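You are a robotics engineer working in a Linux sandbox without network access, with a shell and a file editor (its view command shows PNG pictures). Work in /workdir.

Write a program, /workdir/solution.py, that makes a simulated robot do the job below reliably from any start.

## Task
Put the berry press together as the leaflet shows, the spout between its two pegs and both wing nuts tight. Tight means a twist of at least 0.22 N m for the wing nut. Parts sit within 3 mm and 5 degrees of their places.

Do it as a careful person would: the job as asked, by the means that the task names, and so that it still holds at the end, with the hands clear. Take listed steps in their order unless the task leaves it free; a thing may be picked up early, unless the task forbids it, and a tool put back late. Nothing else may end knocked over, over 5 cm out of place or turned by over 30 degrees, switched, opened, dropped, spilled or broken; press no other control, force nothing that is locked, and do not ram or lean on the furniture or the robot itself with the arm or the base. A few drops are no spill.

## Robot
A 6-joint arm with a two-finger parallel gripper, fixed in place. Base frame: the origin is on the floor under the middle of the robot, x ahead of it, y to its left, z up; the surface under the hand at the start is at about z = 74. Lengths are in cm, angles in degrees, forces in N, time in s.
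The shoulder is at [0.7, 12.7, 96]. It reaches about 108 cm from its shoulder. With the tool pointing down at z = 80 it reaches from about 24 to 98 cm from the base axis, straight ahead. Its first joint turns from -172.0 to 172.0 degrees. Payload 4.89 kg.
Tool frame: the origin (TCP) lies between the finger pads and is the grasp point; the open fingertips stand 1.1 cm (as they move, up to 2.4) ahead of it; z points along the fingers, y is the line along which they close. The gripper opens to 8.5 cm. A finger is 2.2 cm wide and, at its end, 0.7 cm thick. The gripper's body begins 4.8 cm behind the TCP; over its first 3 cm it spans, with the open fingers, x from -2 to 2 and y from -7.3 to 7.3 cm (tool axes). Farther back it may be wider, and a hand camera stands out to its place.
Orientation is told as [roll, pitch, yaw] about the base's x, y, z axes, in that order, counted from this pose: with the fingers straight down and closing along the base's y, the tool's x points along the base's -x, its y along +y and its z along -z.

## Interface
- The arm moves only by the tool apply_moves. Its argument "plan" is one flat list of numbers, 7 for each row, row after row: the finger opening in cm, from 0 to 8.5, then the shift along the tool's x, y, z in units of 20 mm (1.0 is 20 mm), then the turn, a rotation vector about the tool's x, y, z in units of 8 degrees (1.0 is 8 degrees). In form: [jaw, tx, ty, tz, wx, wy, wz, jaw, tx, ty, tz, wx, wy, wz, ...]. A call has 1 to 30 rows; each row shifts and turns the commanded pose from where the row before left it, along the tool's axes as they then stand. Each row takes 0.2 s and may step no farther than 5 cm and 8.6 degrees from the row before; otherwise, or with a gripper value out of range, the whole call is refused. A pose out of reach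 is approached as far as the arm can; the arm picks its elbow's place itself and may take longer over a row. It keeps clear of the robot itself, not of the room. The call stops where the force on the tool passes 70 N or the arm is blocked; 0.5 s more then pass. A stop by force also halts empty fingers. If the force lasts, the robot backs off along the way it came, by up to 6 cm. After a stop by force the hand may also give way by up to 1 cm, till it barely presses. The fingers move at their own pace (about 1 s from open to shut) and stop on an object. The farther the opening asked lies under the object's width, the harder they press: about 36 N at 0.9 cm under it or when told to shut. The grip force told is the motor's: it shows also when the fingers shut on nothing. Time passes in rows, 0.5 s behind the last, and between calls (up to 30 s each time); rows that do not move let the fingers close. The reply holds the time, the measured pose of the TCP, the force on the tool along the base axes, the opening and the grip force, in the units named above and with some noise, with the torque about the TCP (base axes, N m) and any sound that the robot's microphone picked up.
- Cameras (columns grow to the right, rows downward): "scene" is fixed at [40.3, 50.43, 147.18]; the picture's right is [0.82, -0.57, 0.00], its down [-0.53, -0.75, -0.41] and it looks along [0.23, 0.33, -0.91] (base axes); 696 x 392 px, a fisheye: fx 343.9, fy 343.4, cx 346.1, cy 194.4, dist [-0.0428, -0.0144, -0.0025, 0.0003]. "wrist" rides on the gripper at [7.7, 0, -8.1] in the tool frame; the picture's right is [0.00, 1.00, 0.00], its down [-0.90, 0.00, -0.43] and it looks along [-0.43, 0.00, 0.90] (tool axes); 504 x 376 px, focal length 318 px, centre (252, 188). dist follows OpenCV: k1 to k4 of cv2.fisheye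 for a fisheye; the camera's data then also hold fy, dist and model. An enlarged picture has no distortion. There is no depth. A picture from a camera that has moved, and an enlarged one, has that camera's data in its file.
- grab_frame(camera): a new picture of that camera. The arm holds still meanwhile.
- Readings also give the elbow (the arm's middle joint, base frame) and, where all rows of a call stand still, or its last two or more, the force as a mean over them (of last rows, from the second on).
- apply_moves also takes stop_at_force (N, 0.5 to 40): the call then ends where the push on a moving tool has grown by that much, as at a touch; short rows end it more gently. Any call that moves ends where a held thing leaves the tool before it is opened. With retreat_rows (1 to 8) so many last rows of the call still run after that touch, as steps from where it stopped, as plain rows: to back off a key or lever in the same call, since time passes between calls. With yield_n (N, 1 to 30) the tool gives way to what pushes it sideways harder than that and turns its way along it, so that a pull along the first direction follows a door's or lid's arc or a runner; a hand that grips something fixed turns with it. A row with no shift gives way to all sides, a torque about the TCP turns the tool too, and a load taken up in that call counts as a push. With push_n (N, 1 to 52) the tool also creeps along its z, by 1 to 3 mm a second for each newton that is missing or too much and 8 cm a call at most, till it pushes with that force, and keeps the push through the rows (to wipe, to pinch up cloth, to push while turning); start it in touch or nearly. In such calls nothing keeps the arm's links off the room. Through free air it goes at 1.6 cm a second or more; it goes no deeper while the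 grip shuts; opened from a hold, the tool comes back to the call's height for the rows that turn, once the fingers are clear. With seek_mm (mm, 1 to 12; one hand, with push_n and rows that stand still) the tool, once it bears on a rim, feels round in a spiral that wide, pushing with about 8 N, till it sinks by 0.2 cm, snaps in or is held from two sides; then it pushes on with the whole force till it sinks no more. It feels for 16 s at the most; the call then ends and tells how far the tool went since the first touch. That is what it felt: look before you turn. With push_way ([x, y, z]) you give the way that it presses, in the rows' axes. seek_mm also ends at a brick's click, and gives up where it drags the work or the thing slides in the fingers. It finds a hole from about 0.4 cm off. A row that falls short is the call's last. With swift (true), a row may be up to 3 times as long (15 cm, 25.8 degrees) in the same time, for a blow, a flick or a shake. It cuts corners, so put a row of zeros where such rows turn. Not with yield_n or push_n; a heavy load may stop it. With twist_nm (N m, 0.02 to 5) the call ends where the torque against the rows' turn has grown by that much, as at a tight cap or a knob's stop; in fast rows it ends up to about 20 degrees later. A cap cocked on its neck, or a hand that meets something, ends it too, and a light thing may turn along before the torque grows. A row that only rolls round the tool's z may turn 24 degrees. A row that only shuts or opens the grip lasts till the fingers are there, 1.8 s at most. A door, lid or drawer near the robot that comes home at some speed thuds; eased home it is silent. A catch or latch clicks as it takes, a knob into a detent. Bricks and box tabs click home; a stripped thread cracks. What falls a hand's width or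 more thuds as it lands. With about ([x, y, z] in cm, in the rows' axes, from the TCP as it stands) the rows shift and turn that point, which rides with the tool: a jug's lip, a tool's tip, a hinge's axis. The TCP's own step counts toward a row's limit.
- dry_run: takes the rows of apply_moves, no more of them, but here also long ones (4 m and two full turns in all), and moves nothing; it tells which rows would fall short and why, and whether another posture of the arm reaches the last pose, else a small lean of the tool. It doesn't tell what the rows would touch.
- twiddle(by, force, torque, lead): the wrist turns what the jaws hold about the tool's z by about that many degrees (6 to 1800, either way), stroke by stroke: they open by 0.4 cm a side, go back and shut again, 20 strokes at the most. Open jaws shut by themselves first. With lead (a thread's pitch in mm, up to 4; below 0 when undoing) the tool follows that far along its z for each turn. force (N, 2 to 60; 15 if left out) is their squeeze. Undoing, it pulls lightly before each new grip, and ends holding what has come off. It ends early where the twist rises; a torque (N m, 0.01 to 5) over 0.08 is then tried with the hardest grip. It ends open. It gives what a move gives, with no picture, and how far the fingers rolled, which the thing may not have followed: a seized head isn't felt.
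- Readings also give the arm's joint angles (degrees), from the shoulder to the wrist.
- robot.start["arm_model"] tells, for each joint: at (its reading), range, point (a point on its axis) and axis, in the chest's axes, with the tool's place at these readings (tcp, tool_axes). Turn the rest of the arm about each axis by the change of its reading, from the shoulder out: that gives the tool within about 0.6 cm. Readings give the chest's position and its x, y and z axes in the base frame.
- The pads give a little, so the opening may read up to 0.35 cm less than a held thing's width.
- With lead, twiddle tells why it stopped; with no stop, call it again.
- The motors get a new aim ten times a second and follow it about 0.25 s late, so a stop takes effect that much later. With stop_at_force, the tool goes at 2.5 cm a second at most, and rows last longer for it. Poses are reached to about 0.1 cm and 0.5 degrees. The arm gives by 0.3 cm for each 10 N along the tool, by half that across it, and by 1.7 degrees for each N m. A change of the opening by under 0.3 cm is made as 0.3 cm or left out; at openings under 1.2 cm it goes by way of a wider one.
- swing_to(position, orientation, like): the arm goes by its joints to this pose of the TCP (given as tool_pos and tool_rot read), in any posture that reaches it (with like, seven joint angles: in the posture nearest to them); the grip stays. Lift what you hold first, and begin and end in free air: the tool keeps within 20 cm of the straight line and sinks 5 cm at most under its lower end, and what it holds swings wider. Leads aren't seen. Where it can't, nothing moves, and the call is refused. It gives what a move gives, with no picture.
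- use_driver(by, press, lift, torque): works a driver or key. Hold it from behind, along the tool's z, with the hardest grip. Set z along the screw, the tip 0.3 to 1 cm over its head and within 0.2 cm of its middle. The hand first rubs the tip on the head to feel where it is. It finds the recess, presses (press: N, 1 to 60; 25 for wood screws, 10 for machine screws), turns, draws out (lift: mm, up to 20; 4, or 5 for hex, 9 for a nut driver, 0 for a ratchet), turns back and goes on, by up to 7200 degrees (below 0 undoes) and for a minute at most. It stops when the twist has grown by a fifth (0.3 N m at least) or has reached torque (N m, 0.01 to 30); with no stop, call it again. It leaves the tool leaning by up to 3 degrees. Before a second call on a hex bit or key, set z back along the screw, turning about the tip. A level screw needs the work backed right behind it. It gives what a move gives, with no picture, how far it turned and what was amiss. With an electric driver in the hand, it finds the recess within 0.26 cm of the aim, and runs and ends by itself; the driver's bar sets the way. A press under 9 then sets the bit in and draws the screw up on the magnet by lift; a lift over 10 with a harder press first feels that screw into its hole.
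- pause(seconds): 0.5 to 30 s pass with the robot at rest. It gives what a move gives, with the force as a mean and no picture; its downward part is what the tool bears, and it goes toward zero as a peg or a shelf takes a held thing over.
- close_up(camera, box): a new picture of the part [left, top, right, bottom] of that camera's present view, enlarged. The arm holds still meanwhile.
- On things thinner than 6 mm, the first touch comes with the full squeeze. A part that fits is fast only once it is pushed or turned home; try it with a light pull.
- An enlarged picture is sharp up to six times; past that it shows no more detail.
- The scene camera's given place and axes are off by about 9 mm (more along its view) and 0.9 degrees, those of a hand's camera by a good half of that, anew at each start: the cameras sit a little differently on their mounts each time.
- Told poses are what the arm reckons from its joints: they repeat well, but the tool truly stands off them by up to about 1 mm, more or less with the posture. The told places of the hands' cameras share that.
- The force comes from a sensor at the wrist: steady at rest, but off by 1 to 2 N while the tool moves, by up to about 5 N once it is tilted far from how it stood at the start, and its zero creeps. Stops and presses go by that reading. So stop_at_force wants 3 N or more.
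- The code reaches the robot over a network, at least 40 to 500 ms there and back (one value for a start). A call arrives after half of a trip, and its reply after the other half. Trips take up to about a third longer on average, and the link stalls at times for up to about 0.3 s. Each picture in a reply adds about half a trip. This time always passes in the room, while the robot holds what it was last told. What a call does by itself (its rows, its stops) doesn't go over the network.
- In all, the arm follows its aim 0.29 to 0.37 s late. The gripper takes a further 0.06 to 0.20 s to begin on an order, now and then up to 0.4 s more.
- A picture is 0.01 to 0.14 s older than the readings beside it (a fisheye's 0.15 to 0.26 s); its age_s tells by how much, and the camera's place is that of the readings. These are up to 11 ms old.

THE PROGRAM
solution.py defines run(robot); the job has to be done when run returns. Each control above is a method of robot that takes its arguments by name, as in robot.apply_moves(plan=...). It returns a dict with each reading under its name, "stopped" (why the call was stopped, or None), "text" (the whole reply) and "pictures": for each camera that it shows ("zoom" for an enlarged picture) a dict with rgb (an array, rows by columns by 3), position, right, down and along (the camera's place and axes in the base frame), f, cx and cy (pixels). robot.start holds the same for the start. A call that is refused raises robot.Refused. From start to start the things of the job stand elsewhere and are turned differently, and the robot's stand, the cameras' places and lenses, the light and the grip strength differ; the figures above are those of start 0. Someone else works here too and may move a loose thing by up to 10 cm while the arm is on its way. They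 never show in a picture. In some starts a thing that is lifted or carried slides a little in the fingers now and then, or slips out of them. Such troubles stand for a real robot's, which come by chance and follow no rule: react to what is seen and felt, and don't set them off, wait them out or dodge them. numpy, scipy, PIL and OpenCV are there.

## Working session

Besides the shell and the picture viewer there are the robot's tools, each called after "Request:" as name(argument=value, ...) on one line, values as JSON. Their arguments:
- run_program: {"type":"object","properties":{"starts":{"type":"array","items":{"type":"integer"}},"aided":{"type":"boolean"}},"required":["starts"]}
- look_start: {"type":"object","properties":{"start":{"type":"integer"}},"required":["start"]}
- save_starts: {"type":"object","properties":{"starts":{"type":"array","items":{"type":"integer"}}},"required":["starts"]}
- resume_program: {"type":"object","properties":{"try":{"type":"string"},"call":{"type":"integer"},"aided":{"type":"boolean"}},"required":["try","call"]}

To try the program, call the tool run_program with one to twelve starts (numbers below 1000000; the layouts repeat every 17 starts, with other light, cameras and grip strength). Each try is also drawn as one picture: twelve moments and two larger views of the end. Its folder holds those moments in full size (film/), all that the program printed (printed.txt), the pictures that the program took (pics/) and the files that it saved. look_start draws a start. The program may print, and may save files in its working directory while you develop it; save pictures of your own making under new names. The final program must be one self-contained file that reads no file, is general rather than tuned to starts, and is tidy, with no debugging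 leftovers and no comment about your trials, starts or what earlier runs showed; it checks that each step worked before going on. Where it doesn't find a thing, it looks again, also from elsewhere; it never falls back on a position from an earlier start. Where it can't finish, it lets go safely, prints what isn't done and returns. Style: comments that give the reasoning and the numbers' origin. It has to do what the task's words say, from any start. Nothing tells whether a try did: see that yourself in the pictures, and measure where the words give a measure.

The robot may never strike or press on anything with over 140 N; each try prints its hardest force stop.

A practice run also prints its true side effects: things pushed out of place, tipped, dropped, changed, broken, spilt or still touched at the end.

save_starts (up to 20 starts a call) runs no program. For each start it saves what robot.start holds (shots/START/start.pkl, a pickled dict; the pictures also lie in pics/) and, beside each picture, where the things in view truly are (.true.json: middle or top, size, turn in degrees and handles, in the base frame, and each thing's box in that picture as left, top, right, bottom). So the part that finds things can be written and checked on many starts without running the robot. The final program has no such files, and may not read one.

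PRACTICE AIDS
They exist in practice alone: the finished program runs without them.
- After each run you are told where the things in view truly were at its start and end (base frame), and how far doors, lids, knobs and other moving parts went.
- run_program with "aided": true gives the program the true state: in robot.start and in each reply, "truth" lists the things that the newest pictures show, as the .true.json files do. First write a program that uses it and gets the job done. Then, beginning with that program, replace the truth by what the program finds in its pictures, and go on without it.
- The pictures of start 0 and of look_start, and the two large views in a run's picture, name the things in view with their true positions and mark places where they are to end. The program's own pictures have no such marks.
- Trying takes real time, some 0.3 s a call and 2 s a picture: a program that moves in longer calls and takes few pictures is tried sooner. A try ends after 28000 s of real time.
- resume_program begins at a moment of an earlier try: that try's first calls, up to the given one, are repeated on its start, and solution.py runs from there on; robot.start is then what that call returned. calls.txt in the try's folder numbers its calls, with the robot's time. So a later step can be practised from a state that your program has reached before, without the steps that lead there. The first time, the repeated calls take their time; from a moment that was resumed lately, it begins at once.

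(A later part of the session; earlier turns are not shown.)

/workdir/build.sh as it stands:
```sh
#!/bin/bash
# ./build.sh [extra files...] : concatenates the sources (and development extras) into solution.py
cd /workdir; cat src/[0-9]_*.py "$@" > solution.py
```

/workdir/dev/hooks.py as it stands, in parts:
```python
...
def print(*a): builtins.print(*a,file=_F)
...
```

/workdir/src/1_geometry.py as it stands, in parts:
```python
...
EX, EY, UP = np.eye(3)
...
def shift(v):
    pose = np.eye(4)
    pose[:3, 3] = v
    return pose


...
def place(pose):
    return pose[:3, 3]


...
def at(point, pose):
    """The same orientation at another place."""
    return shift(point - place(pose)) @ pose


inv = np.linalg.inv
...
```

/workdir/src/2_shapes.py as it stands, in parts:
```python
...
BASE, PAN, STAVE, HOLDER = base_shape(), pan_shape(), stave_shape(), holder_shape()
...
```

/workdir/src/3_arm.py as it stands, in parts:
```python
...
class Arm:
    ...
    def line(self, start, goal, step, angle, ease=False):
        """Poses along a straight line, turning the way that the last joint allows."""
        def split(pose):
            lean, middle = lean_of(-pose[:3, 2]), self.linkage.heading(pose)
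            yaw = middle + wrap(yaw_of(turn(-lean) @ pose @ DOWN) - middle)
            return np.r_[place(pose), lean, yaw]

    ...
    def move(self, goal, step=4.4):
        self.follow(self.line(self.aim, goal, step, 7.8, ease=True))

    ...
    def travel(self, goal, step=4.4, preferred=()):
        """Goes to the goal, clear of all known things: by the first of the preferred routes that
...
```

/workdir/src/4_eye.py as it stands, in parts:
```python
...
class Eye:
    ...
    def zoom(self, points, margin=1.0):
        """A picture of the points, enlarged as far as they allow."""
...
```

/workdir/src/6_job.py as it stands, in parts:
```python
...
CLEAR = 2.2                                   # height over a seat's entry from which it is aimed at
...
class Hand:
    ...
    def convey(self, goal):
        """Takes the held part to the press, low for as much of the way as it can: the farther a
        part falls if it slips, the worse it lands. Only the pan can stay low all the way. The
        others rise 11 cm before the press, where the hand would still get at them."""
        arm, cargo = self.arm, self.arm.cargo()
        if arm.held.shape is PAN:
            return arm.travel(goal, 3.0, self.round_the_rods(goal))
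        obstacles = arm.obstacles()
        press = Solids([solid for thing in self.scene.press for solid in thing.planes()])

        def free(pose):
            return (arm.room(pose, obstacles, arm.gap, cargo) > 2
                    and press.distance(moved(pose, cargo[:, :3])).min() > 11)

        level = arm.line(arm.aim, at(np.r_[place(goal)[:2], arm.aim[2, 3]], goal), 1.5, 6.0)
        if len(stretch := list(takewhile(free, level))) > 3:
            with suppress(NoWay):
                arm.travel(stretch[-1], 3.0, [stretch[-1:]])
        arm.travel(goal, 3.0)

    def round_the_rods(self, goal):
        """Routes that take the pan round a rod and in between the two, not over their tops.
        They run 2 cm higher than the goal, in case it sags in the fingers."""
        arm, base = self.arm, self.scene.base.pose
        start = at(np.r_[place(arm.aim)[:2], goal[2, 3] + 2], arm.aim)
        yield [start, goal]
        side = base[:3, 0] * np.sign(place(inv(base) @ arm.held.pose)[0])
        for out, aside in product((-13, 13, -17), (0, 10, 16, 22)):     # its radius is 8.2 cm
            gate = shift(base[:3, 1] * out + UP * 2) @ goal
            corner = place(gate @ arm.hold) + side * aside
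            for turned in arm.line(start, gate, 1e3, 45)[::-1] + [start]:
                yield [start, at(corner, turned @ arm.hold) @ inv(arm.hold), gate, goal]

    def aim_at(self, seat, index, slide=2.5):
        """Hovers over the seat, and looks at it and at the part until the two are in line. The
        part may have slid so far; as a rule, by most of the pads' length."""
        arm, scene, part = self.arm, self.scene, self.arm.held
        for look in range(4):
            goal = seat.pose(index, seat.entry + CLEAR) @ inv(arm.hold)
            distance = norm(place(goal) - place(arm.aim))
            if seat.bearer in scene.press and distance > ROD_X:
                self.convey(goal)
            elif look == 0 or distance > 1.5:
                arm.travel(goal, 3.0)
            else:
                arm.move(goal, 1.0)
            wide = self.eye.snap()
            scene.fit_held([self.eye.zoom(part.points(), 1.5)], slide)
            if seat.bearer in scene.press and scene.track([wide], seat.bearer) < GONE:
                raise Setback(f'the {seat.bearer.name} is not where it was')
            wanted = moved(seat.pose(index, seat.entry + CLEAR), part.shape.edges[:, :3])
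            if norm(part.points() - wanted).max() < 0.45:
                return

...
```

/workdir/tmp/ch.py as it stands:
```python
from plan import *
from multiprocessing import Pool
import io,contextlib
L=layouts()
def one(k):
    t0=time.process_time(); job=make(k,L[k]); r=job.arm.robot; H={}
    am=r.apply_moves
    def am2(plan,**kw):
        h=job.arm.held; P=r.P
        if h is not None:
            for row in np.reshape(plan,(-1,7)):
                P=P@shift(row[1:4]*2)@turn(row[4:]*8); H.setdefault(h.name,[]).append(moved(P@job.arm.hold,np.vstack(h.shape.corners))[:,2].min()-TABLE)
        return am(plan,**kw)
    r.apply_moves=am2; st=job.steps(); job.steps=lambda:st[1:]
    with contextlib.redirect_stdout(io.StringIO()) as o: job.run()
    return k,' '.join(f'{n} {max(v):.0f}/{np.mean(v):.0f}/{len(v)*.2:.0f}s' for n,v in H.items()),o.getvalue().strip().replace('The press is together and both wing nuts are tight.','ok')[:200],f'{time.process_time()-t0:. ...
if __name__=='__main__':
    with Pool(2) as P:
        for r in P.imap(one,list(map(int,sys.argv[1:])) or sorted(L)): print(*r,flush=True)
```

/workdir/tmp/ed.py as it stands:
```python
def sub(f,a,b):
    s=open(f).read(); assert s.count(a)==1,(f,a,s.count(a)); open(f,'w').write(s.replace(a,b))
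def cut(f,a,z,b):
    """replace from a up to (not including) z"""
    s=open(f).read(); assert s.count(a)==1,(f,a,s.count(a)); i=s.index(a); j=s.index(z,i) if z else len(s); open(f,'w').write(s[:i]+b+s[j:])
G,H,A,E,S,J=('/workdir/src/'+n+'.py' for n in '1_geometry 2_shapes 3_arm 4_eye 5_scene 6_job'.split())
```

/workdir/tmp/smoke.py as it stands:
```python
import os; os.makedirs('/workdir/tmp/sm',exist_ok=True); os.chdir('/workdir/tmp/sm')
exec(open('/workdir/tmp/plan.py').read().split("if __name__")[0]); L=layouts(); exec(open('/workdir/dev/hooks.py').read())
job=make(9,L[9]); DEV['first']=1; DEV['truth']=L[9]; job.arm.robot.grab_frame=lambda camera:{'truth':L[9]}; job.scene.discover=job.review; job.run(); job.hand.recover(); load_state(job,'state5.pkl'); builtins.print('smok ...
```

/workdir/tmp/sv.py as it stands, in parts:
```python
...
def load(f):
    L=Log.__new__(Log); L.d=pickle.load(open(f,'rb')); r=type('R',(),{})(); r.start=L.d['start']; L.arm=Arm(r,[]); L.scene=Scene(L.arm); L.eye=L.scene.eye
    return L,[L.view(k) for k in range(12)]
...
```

View /workdir/tmp/m1.png

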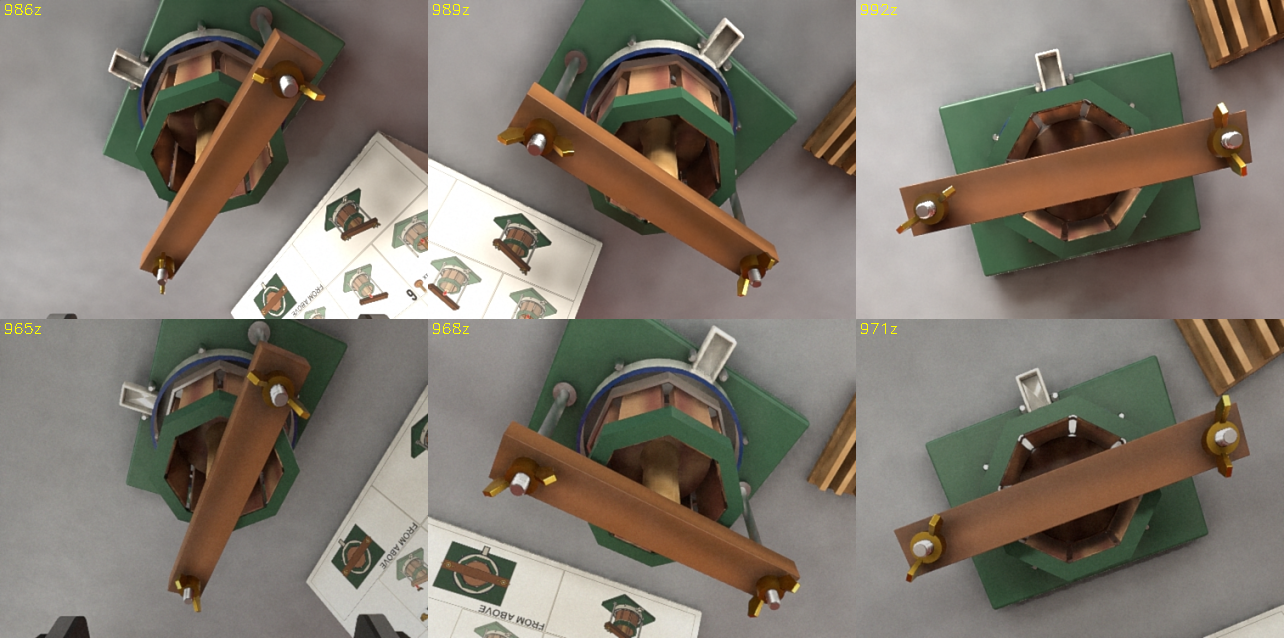

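View /workdir/tmp/m.png

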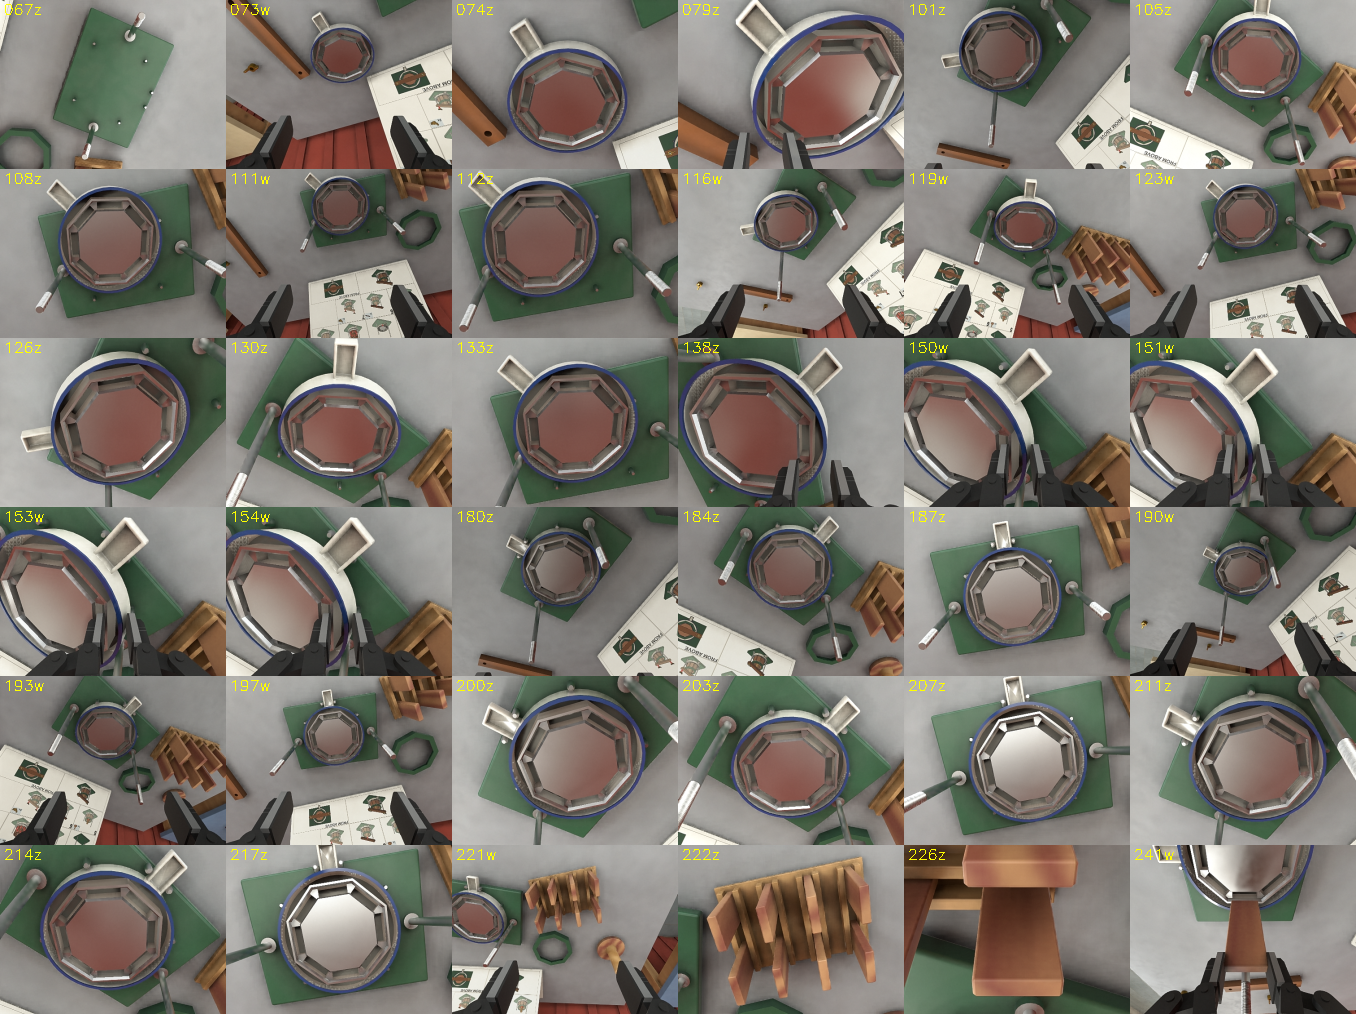

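```bash
cd /workdir/tmp && cat > top.py <<'E'
import sys,json,glob,cv2,numpy as np
I=[]
for r,c in (('099_start338',(51.6,32.5)),('099_start339',(62.2,29.0))):
    P=[]
    for f in sorted(glob.glob(f'/workdir/runs/{r}/pics/*zoom.json'),key=lambda f:int(f.split('/')[-1].split('_')[0])):
        j=json.load(open(f)); p=np.array(j['position']); n=int(f.split('/')[-1].split('_')[0])
        if 350<n<720 and np.hypot(*(p[:2]-c))<4 and p[2]>108: P.append((n,f))
    print([n for n,_ in P])
    for n,f in [P[0],P[-3],P[-2]]:
        im=cv2.resize(cv2.imread(f[:-5]+'.png'),(430,320)); cv2.putText(im,f'{r[-3:]}:{n}',(3,14),0,.5,(0,255,255),1); I.append(im)
cv2.imwrite('m.png',np.vstack([np.hstack(I[:3]),np.hstack(I[3:])]))
E
python3 top.py; for r in 099_start337 097_start325; do awk '$1>=62 && $1<=100' ../runs/$r/calls.txt | awk '{printf "%s:%s:%s ", $1,$2,substr($4,1,5)}'; echo; echo; done
```

```text
[432, 474, 534, 574, 615, 672]
[382, 430, 449, 495, 539, 560, 612, 623, 715]
62:102.7:dry_r 63:105.2:apply 64:107.0:apply 65:107.2:close 66:109.0:apply 67:110.0:apply 68:110.9:apply 69:111.9:apply 70:114.7:apply 71:115.7:apply 72:117.1:apply 73:119.5:apply 74:119.7:dry_r 75:126.5:apply 76:129.5:apply 77:131.2:pause 78:132.8:apply 79:134.4:pause 80:134.7:dry_r 81:137.9:apply 82:140.1:apply 83:140.2:close 84:140.6:dry_r 85:145.9:apply 86:146.1:close 87:146.4:dry_r 88:149.6:apply 89:149.7:close 90:150.7:dry_r 91:152.1:apply 92:152.3:grab_ 93:152.6:close 94:153.1:dry_r 95:156.2:apply 96:156.4:grab_ 97:156.7:dry_r 98:162.1:apply 99:162.3:grab_ 100:162.6:dry_r 

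62:109.3:dry_r 63:112.0:apply 64:113.8:apply 65:114.2:grab_ 66:116.1:apply 67:117.2:apply 68:118.3:apply 69:119.4:apply 70:122.3:apply 71:123.4:apply 72:124.5:apply 73:125.6:apply 74:127.1:apply 75:129.6:apply 76:130.0:dry_r 77:135.3:apply 78:137.1:pause 79:138.0:dry_r 80:139.7:apply 81:141.5:pause 82:141.9:dry_r 83:145.4:apply 84:147.7:apply 85:148.0:close 86:148.5:dry_r 87:154.0:apply 88:154.3:close 89:154.8:dry_r 90:158.3:apply 91:158.6:close 92:159.7:dry_r 93:161.6:apply 94:161.8:grab_ 95:162.4:close 96:163.0:dry_r 97:166.7:apply 98:167.0:grab_ 99:167.5:dry_r 100:173.0:apply 
```

View /workdir/tmp/m.png

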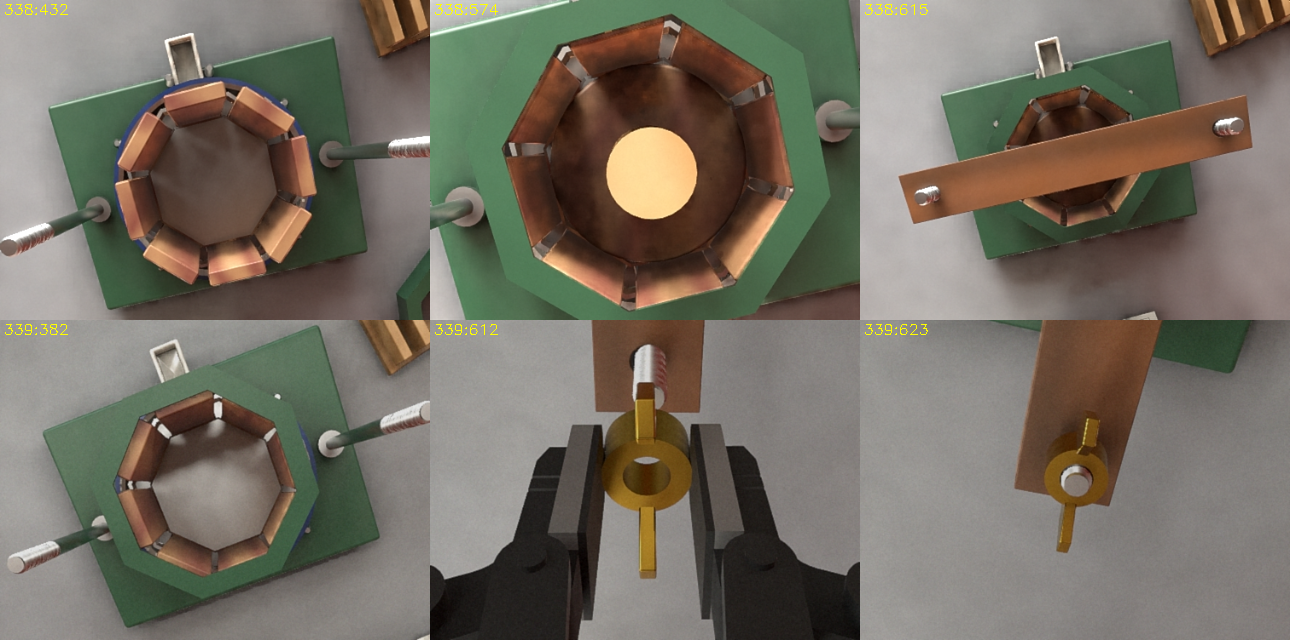

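```bash
cd /workdir && cmp solution.py bak/099/solution.py && cat > solution.py <<'E'
def run(robot):
    s = robot.start
    print(s['tool_pos'], s['tool_rot'], s['finger_gap'], s['ft_force'], s['stopped'])
    T = robot.grab_frame(camera='wrist')['truth'] + robot.grab_frame(camera='scene')['truth']
    print({(t['name'], tuple(t['centre']), t['yaw'], t['tilt']) for t in T if 'pan' in t['name'] or 'base' in t['name']})
E
```

```text
(no output)
```

Request:
resume_program(try="099_start337", call=75, aided=true)

```text
start 337: the program ran to its end; ended at 127 s after 2 calls; force stops 0; side effects: bp pan is still touched; picture: runs/100_start337/film.png
truly, at the start (base frame, cm): juice pan middle [95.8, 27.5, 75.4], turned -43.0 degrees; press stave middle [36.8, 51.5, 80.3], turned 60.0 degrees; press stave middle [41.2, 49.0, 80.3], turned 60.0 degrees; press stave middle [45.5, 46.5, 80.3], turned 60.0 degrees; press stave middle [49.8, 44.1, 80.3], turned 60.0 degrees; press stave middle [40.2, 57.4, 80.3], turned 60.0 degrees; press stave middle [44.5, 54.9, 80.3], turned 60.0 degrees; press stave middle [48.9, 52.4, 80.3], turned 60.0 degrees; press stave middle [53.2, 49.9, 80.3], turned 60.0 degrees; basket hoop middle [61.6, 62.8, 75.1], turned 153.0 degrees; press ram middle [45.7, 76.7, 80.0], turned -116.0 degrees; press beam middle [98.1, 11.1, 75.1], turned 47.0 degrees; wing nut middle [81.4, -12.2, 75.2], turned 131.0 degrees; wing nut middle [108.5, 5.1, 75.2], turned -55.0 degrees; stave holder middle [45.0, 50.7, 75.4], turned -30.0 degrees; berry press base middle [69.3, 36.1, 84.8], turned -45.0 degrees
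truly, at the end (base frame, cm): juice pan middle [59.6, 24.2, 81.7], turned -44.0 degrees; press stave middle [36.8, 51.5, 80.3], turned 60.0 degrees; press stave middle [41.2, 49.0, 80.3], turned 60.0 degrees; press stave middle [45.5, 46.5, 80.3], turned 60.0 degrees; press stave middle [49.8, 44.1, 80.3], turned 60.0 degrees; press stave middle [40.2, 57.4, 80.3], turned 60.0 degrees; press stave middle [44.5, 54.9, 80.3], turned 60.0 degrees; press stave middle [48.9, 52.4, 80.3], turned 60.0 degrees; press stave middle [53.2, 49.9, 80.3], turned 60.0 degrees; basket hoop middle [61.6, 62.8, 75.1], turned 153.0 degrees; press ram middle [45.7, 76.7, 80.0], turned -116.0 degrees; press beam middle [98.1, 11.1, 75.1], turned 47.0 degrees; wing nut middle [81.4, -12.2, 75.2], turned 131.0 degrees; wing nut middle [108.5, 5.1, 75.2], turned -55.0 degrees; berry press base middle [69.3, 36.1, 84.8], turned -45.0 degrees; stave holder middle [45.0, 50.7, 75.4], turned -30.0 degrees
[60.38, 18.2, 86.1] [8.6, -7.6, -1.1] 2.08 [-0.3, 0.5, -2.8] None
{('berry press base', (69.3, 36.1, 84.8), -45.0, 0), ('juice pan', (59.6, 24.2, 81.7), -44.0, 16)}
```

Request:
resume_program(try="099_start337", call=76, aided=true)

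```text
start 337: the program ran to its end; ended at 130 s after 2 calls; force stops 0; side effects: bp pan is still touched; picture: runs/101_start337/film.png
truly, at the start (base frame, cm): juice pan middle [95.8, 27.5, 75.4], turned -43.0 degrees; press stave middle [36.8, 51.5, 80.3], turned 60.0 degrees; press stave middle [41.2, 49.0, 80.3], turned 60.0 degrees; press stave middle [45.5, 46.5, 80.3], turned 60.0 degrees; press stave middle [49.8, 44.1, 80.3], turned 60.0 degrees; press stave middle [40.2, 57.4, 80.3], turned 60.0 degrees; press stave middle [44.5, 54.9, 80.3], turned 60.0 degrees; press stave middle [48.9, 52.4, 80.3], turned 60.0 degrees; press stave middle [53.2, 49.9, 80.3], turned 60.0 degrees; basket hoop middle [61.6, 62.8, 75.1], turned 153.0 degrees; press ram middle [45.7, 76.7, 80.0], turned -116.0 degrees; press beam middle [98.1, 11.1, 75.1], turned 47.0 degrees; wing nut middle [81.4, -12.2, 75.2], turned 131.0 degrees; wing nut middle [108.5, 5.1, 75.2], turned -55.0 degrees; stave holder middle [45.0, 50.7, 75.4], turned -30.0 degrees; berry press base middle [69.3, 36.1, 84.8], turned -45.0 degrees
truly, at the end (base frame, cm): juice pan middle [67.9, 34.5, 81.8], turned -45.0 degrees; press stave middle [36.8, 51.5, 80.3], turned 60.0 degrees; press stave middle [41.2, 49.0, 80.3], turned 60.0 degrees; press stave middle [45.5, 46.5, 80.3], turned 60.0 degrees; press stave middle [49.8, 44.1, 80.3], turned 60.0 degrees; press stave middle [40.2, 57.4, 80.3], turned 60.0 degrees; press stave middle [44.5, 54.9, 80.3], turned 60.0 degrees; press stave middle [48.9, 52.4, 80.3], turned 60.0 degrees; press stave middle [53.2, 49.9, 80.3], turned 60.0 degrees; basket hoop middle [61.6, 62.8, 75.1], turned 153.0 degrees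; press ram middle [45.7, 76.7, 80.0], turned -116.0 degrees; press beam middle [98.1, 11.1, 75.1], turned 47.0 degrees; wing nut middle [81.4, -12.2, 75.2], turned 131.0 degrees; wing nut middle [108.5, 5.1, 75.2], turned -55.0 degrees; berry press base middle [69.3, 36.1, 84.8], turned -45.0 degrees; stave holder middle [45.0, 50.7, 75.4], turned -30.0 degrees
[68.64, 28.24, 83.99] [8.3, -7.6, -1.2] 2.12 [0.0, -0.3, -4.5] None
{('juice pan', (67.9, 34.5, 81.8), -45.0, 1), ('berry press base', (69.3, 36.1, 84.8), -45.0, 0)}
```

```bash
cd /workdir && cp solution.py dev/probe.py && cp bak/099/solution.py solution.py && ls runs/100_start337/pics runs/101_start337/pics | grep png; python3 -c "
import cv2,glob,numpy as np
R=[]
for r in ('100','101'):
    R.append(np.hstack([cv2.resize(cv2.imread(sorted(glob.glob(f'runs/{r}_start337/pics/*{c}.png'))[-1]),(w,376)) for c,w in (('wrist',504),('scene',668))]))
cv2.imwrite('tmp/m.png',np.vstack(R))"
```

```text
094_wrist.png
095_scene.png
096_wrist.png
097_scene.png
```

View /workdir/tmp/m.png

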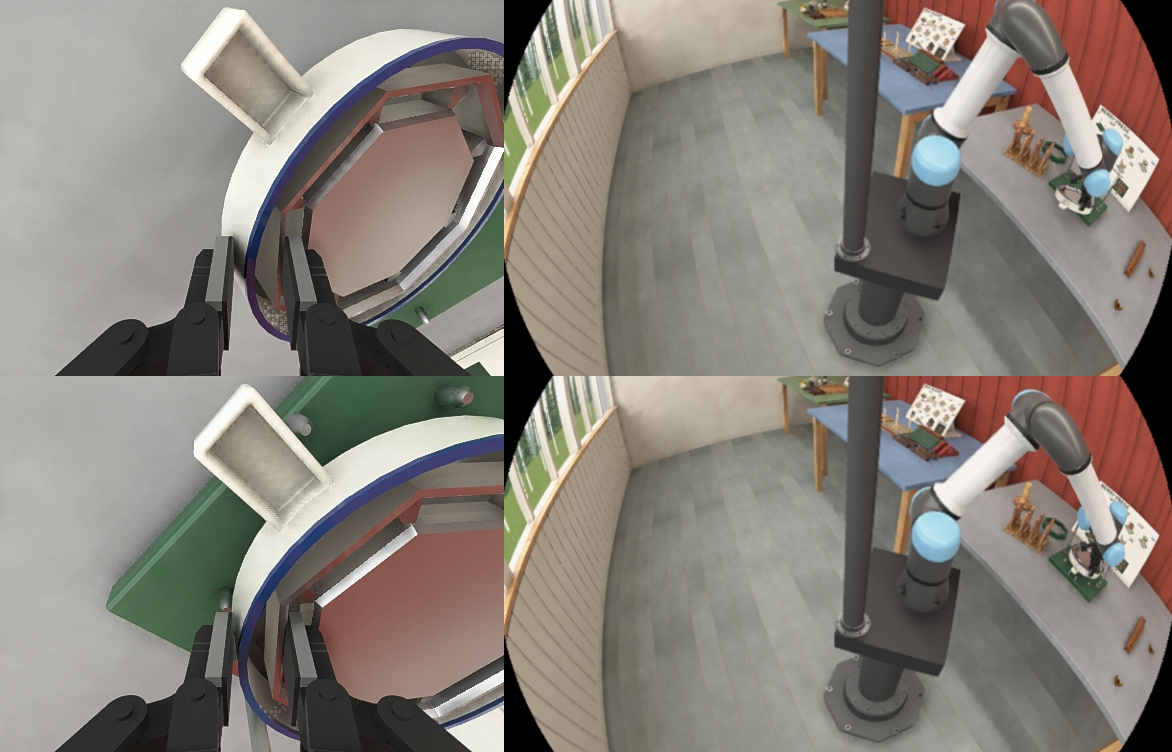

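```bash
cd /workdir/tmp && python3 - <<'E'
from ed import *
cut(J,"    def round_the_rods(self, goal):","    def aim_at(",'''    def round_the_rods(self, goal):
        """Routes that take the pan round a rod and in between the two, not over their tops.
        They stay 5.7 cm over the pegs till they are over the goal: the pan's far edge then
        clears them even if it sags by 20 degrees in the fingers."""
        arm, base, over = self.arm, self.scene.base.pose, shift(UP * (5.7 - CLEAR)) @ goal
        start = at(np.r_[place(arm.aim)[:2], over[2, 3]], arm.aim)
        yield [start, over, goal]
        side = base[:3, 0] * np.sign(place(inv(base) @ arm.held.pose)[0])
        for out, aside in product((-13, 13, -17), (0, 10, 16, 22)):     # its radius is 8.2 cm
            gate = shift(base[:3, 1] * out) @ over
            corner = place(gate @ arm.hold) + side * aside
            for turned in arm.line(start, gate, 1e3, 45)[::-1] + [start]:
                yield [start, at(corner, turned @ arm.hold) @ inv(arm.hold), gate, over, goal]

''')
E
cd /workdir && ./build.sh dev/hooks.py && OMP_NUM_THREADS=1 timeout 200 python3 tmp/smoke.py 2>&1 | tail -2; awk 'length>100' src/*.py; cd tmp; OMP_NUM_THREADS=1 timeout 370 python3 ch.py 2>&1 | cut -c1-130 | tail -20; cd ..; ./build.sh; diff solution.py bak/099/solution.py | wc -l
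```

```text
smoke ok 5448
0 pan 23/13/11s stave 27/13/102s hoop 26/20/17s ram 20/12/18s beam 26/17/14s nut 26/17/29s ok 9cpu
1 pan 23/12/11s stave 27/13/100s hoop 26/18/12s ram 20/12/18s beam 26/18/14s nut 26/16/26s ok 9cpu
2 pan 26/14/12s stave 27/13/101s hoop 26/18/12s ram 20/13/22s beam 26/17/14s nut 26/16/28s ok 9cpu
3 pan 26/14/12s stave 27/13/103s hoop 26/19/15s ram 20/11/19s beam 26/20/15s nut 26/16/27s ok 9cpu
4 pan 23/13/11s stave 27/13/102s hoop 26/19/14s ram 23/12/18s beam 26/18/14s nut 26/17/26s ok 10cpu
5 pan 23/13/11s stave 27/13/103s hoop 26/17/14s ram 20/11/17s beam 26/18/14s nut 26/17/25s ok 9cpu
6 pan 23/13/11s stave 27/13/102s hoop 20/16/15s ram 20/13/22s beam 26/18/14s nut 26/16/25s ok 9cpu
7 pan 23/13/11s stave 27/12/102s hoop 26/19/15s ram 20/12/21s beam 26/18/14s nut 26/16/27s ok 9cpu
8 pan 26/14/12s stave 27/13/103s hoop 26/17/12s ram 20/12/19s beam 26/18/14s nut 26/17/27s ok 8cpu
9 pan 23/9/17s stave 27/12/102s hoop 26/18/13s ram 26/14/19s beam 26/19/14s nut 26/17/25s ok 12cpu
10 pan 23/13/11s stave 27/12/99s hoop 26/18/13s ram 26/13/19s beam 26/19/13s nut 26/16/28s ok 10cpu
11 pan 29/19/17s stave 27/13/104s hoop 26/18/13s ram 20/12/18s beam 26/17/14s nut 26/16/27s ok 9cpu
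12 pan 26/14/12s stave 27/13/102s hoop 26/18/12s ram 20/12/19s beam 26/18/14s nut 26/16/26s ok 9cpu
13 pan 23/13/11s stave 27/12/105s hoop 26/19/15s ram 20/12/19s beam 26/18/14s nut 26/15/27s ok 9cpu
14 pan 10/8/13s stave 27/12/103s hoop 26/18/13s ram 26/13/19s beam 26/17/14s nut 26/18/29s ok 9cpu
15 pan 23/13/11s stave 27/13/103s hoop 26/17/11s ram 20/12/18s beam 26/18/14s nut 26/16/26s ok 9cpu
16 pan 23/12/11s stave 27/12/102s hoop 26/17/12s ram 20/12/18s beam 26/18/14s nut 26/16/28s ok 10cpu
19
```

```bash
cd /workdir/tmp && python3 - <<'E'
from ed import *
cut(J,"    def round_the_rods(self, goal):","    def aim_at(",'''    def round_the_rods(self, goal):
        """Level routes that take the pan round a rod and in between the two."""
        arm, base = self.arm, self.scene.base.pose
        start = at(np.r_[place(arm.aim)[:2], goal[2, 3]], arm.aim)
        yield [start, goal]
        side = base[:3, 0] * np.sign(place(inv(base) @ arm.held.pose)[0])
        for out, aside in product((-13, 13, -17), (0, 10, 16, 22)):     # its radius is 8.2 cm
            gate = shift(base[:3, 1] * out) @ goal
            corner = place(gate @ arm.hold) + side * aside
            for turned in arm.line(start, gate, 1e3, 45)[::-1] + [start]:
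                yield [start, at(corner, turned @ arm.hold) @ inv(arm.hold), gate, goal]

''')
sub(J,'''        if arm.held.shape is PAN:
            return arm.travel(goal, 3.0, self.round_the_rods(goal))
''','''        if arm.held.shape is PAN:             # 5.7 cm over the pegs: it may sag by 20 degrees
            over = shift(UP * (5.7 - CLEAR)) @ goal
            arm.travel(over, 3.0, self.round_the_rods(over))
            return arm.move(goal, 1.0)
''')
E
cd /workdir && ./build.sh dev/hooks.py && OMP_NUM_THREADS=1 timeout 200 python3 tmp/smoke.py 2>&1 | tail -2; awk 'length>100' src/*.py; cd tmp; OMP_NUM_THREADS=1 timeout 370 python3 ch.py 2>&1 | awk '{print $1,$2,$3,$(NF-1)}' | tr '\n' ';'; cd ..; ./build.sh; diff solution.py bak/099/solution.py
```

```text
smoke ok 5449
0 pan 10/7/12s ok;1 pan 10/7/11s ok;2 pan 10/7/12s ok;3 pan 10/8/14s ok;4 pan 10/7/11s ok;5 pan 10/7/12s ok;6 pan 10/7/11s ok;7 pan 10/7/12s ok;8 pan 10/7/12s ok;9 pan 10/6/18s ok;10 pan 10/7/12s ok;11 pan 29/18/18s ok;12 pan 10/8/14s ok;13 pan 10/7/12s ok;14 pan 10/8/14s ok;15 pan 10/8/13s ok;16 pan 10/7/11s ok;1678,1681c1678,1679
<         if arm.held.shape is PAN:             # 5.7 cm over the pegs: it may sag by 20 degrees
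<             over = shift(UP * (5.7 - CLEAR)) @ goal
<             arm.travel(over, 3.0, self.round_the_rods(over))
<             return arm.move(goal, 1.0)
---
>         if arm.held.shape is PAN:
>             return arm.travel(goal, 3.0, self.round_the_rods(goal))
1696c1694,1695
<         """Level routes that take the pan round a rod and in between the two."""
---
>         """Routes that take the pan round a rod and in between the two, not over their tops.
>         They run 2 cm higher than the goal, in case it sags in the fingers."""
1698c1697
<         start = at(np.r_[place(arm.aim)[:2], goal[2, 3]], arm.aim)
---
>         start = at(np.r_[place(arm.aim)[:2], goal[2, 3] + 2], arm.aim)
1702c1701
<             gate = shift(base[:3, 1] * out) @ goal
---
>             gate = shift(base[:3, 1] * out + UP * 2) @ goal
```

```bash
cd /workdir && python3 -c "import solution; print('ok')" && mkdir -p bak/102 && cp src/*.py solution.py bak/102/ && grep -c -i -E "truth|debug|open\(|pickle|DEV\[" solution.py
```

```text
ok
0
```

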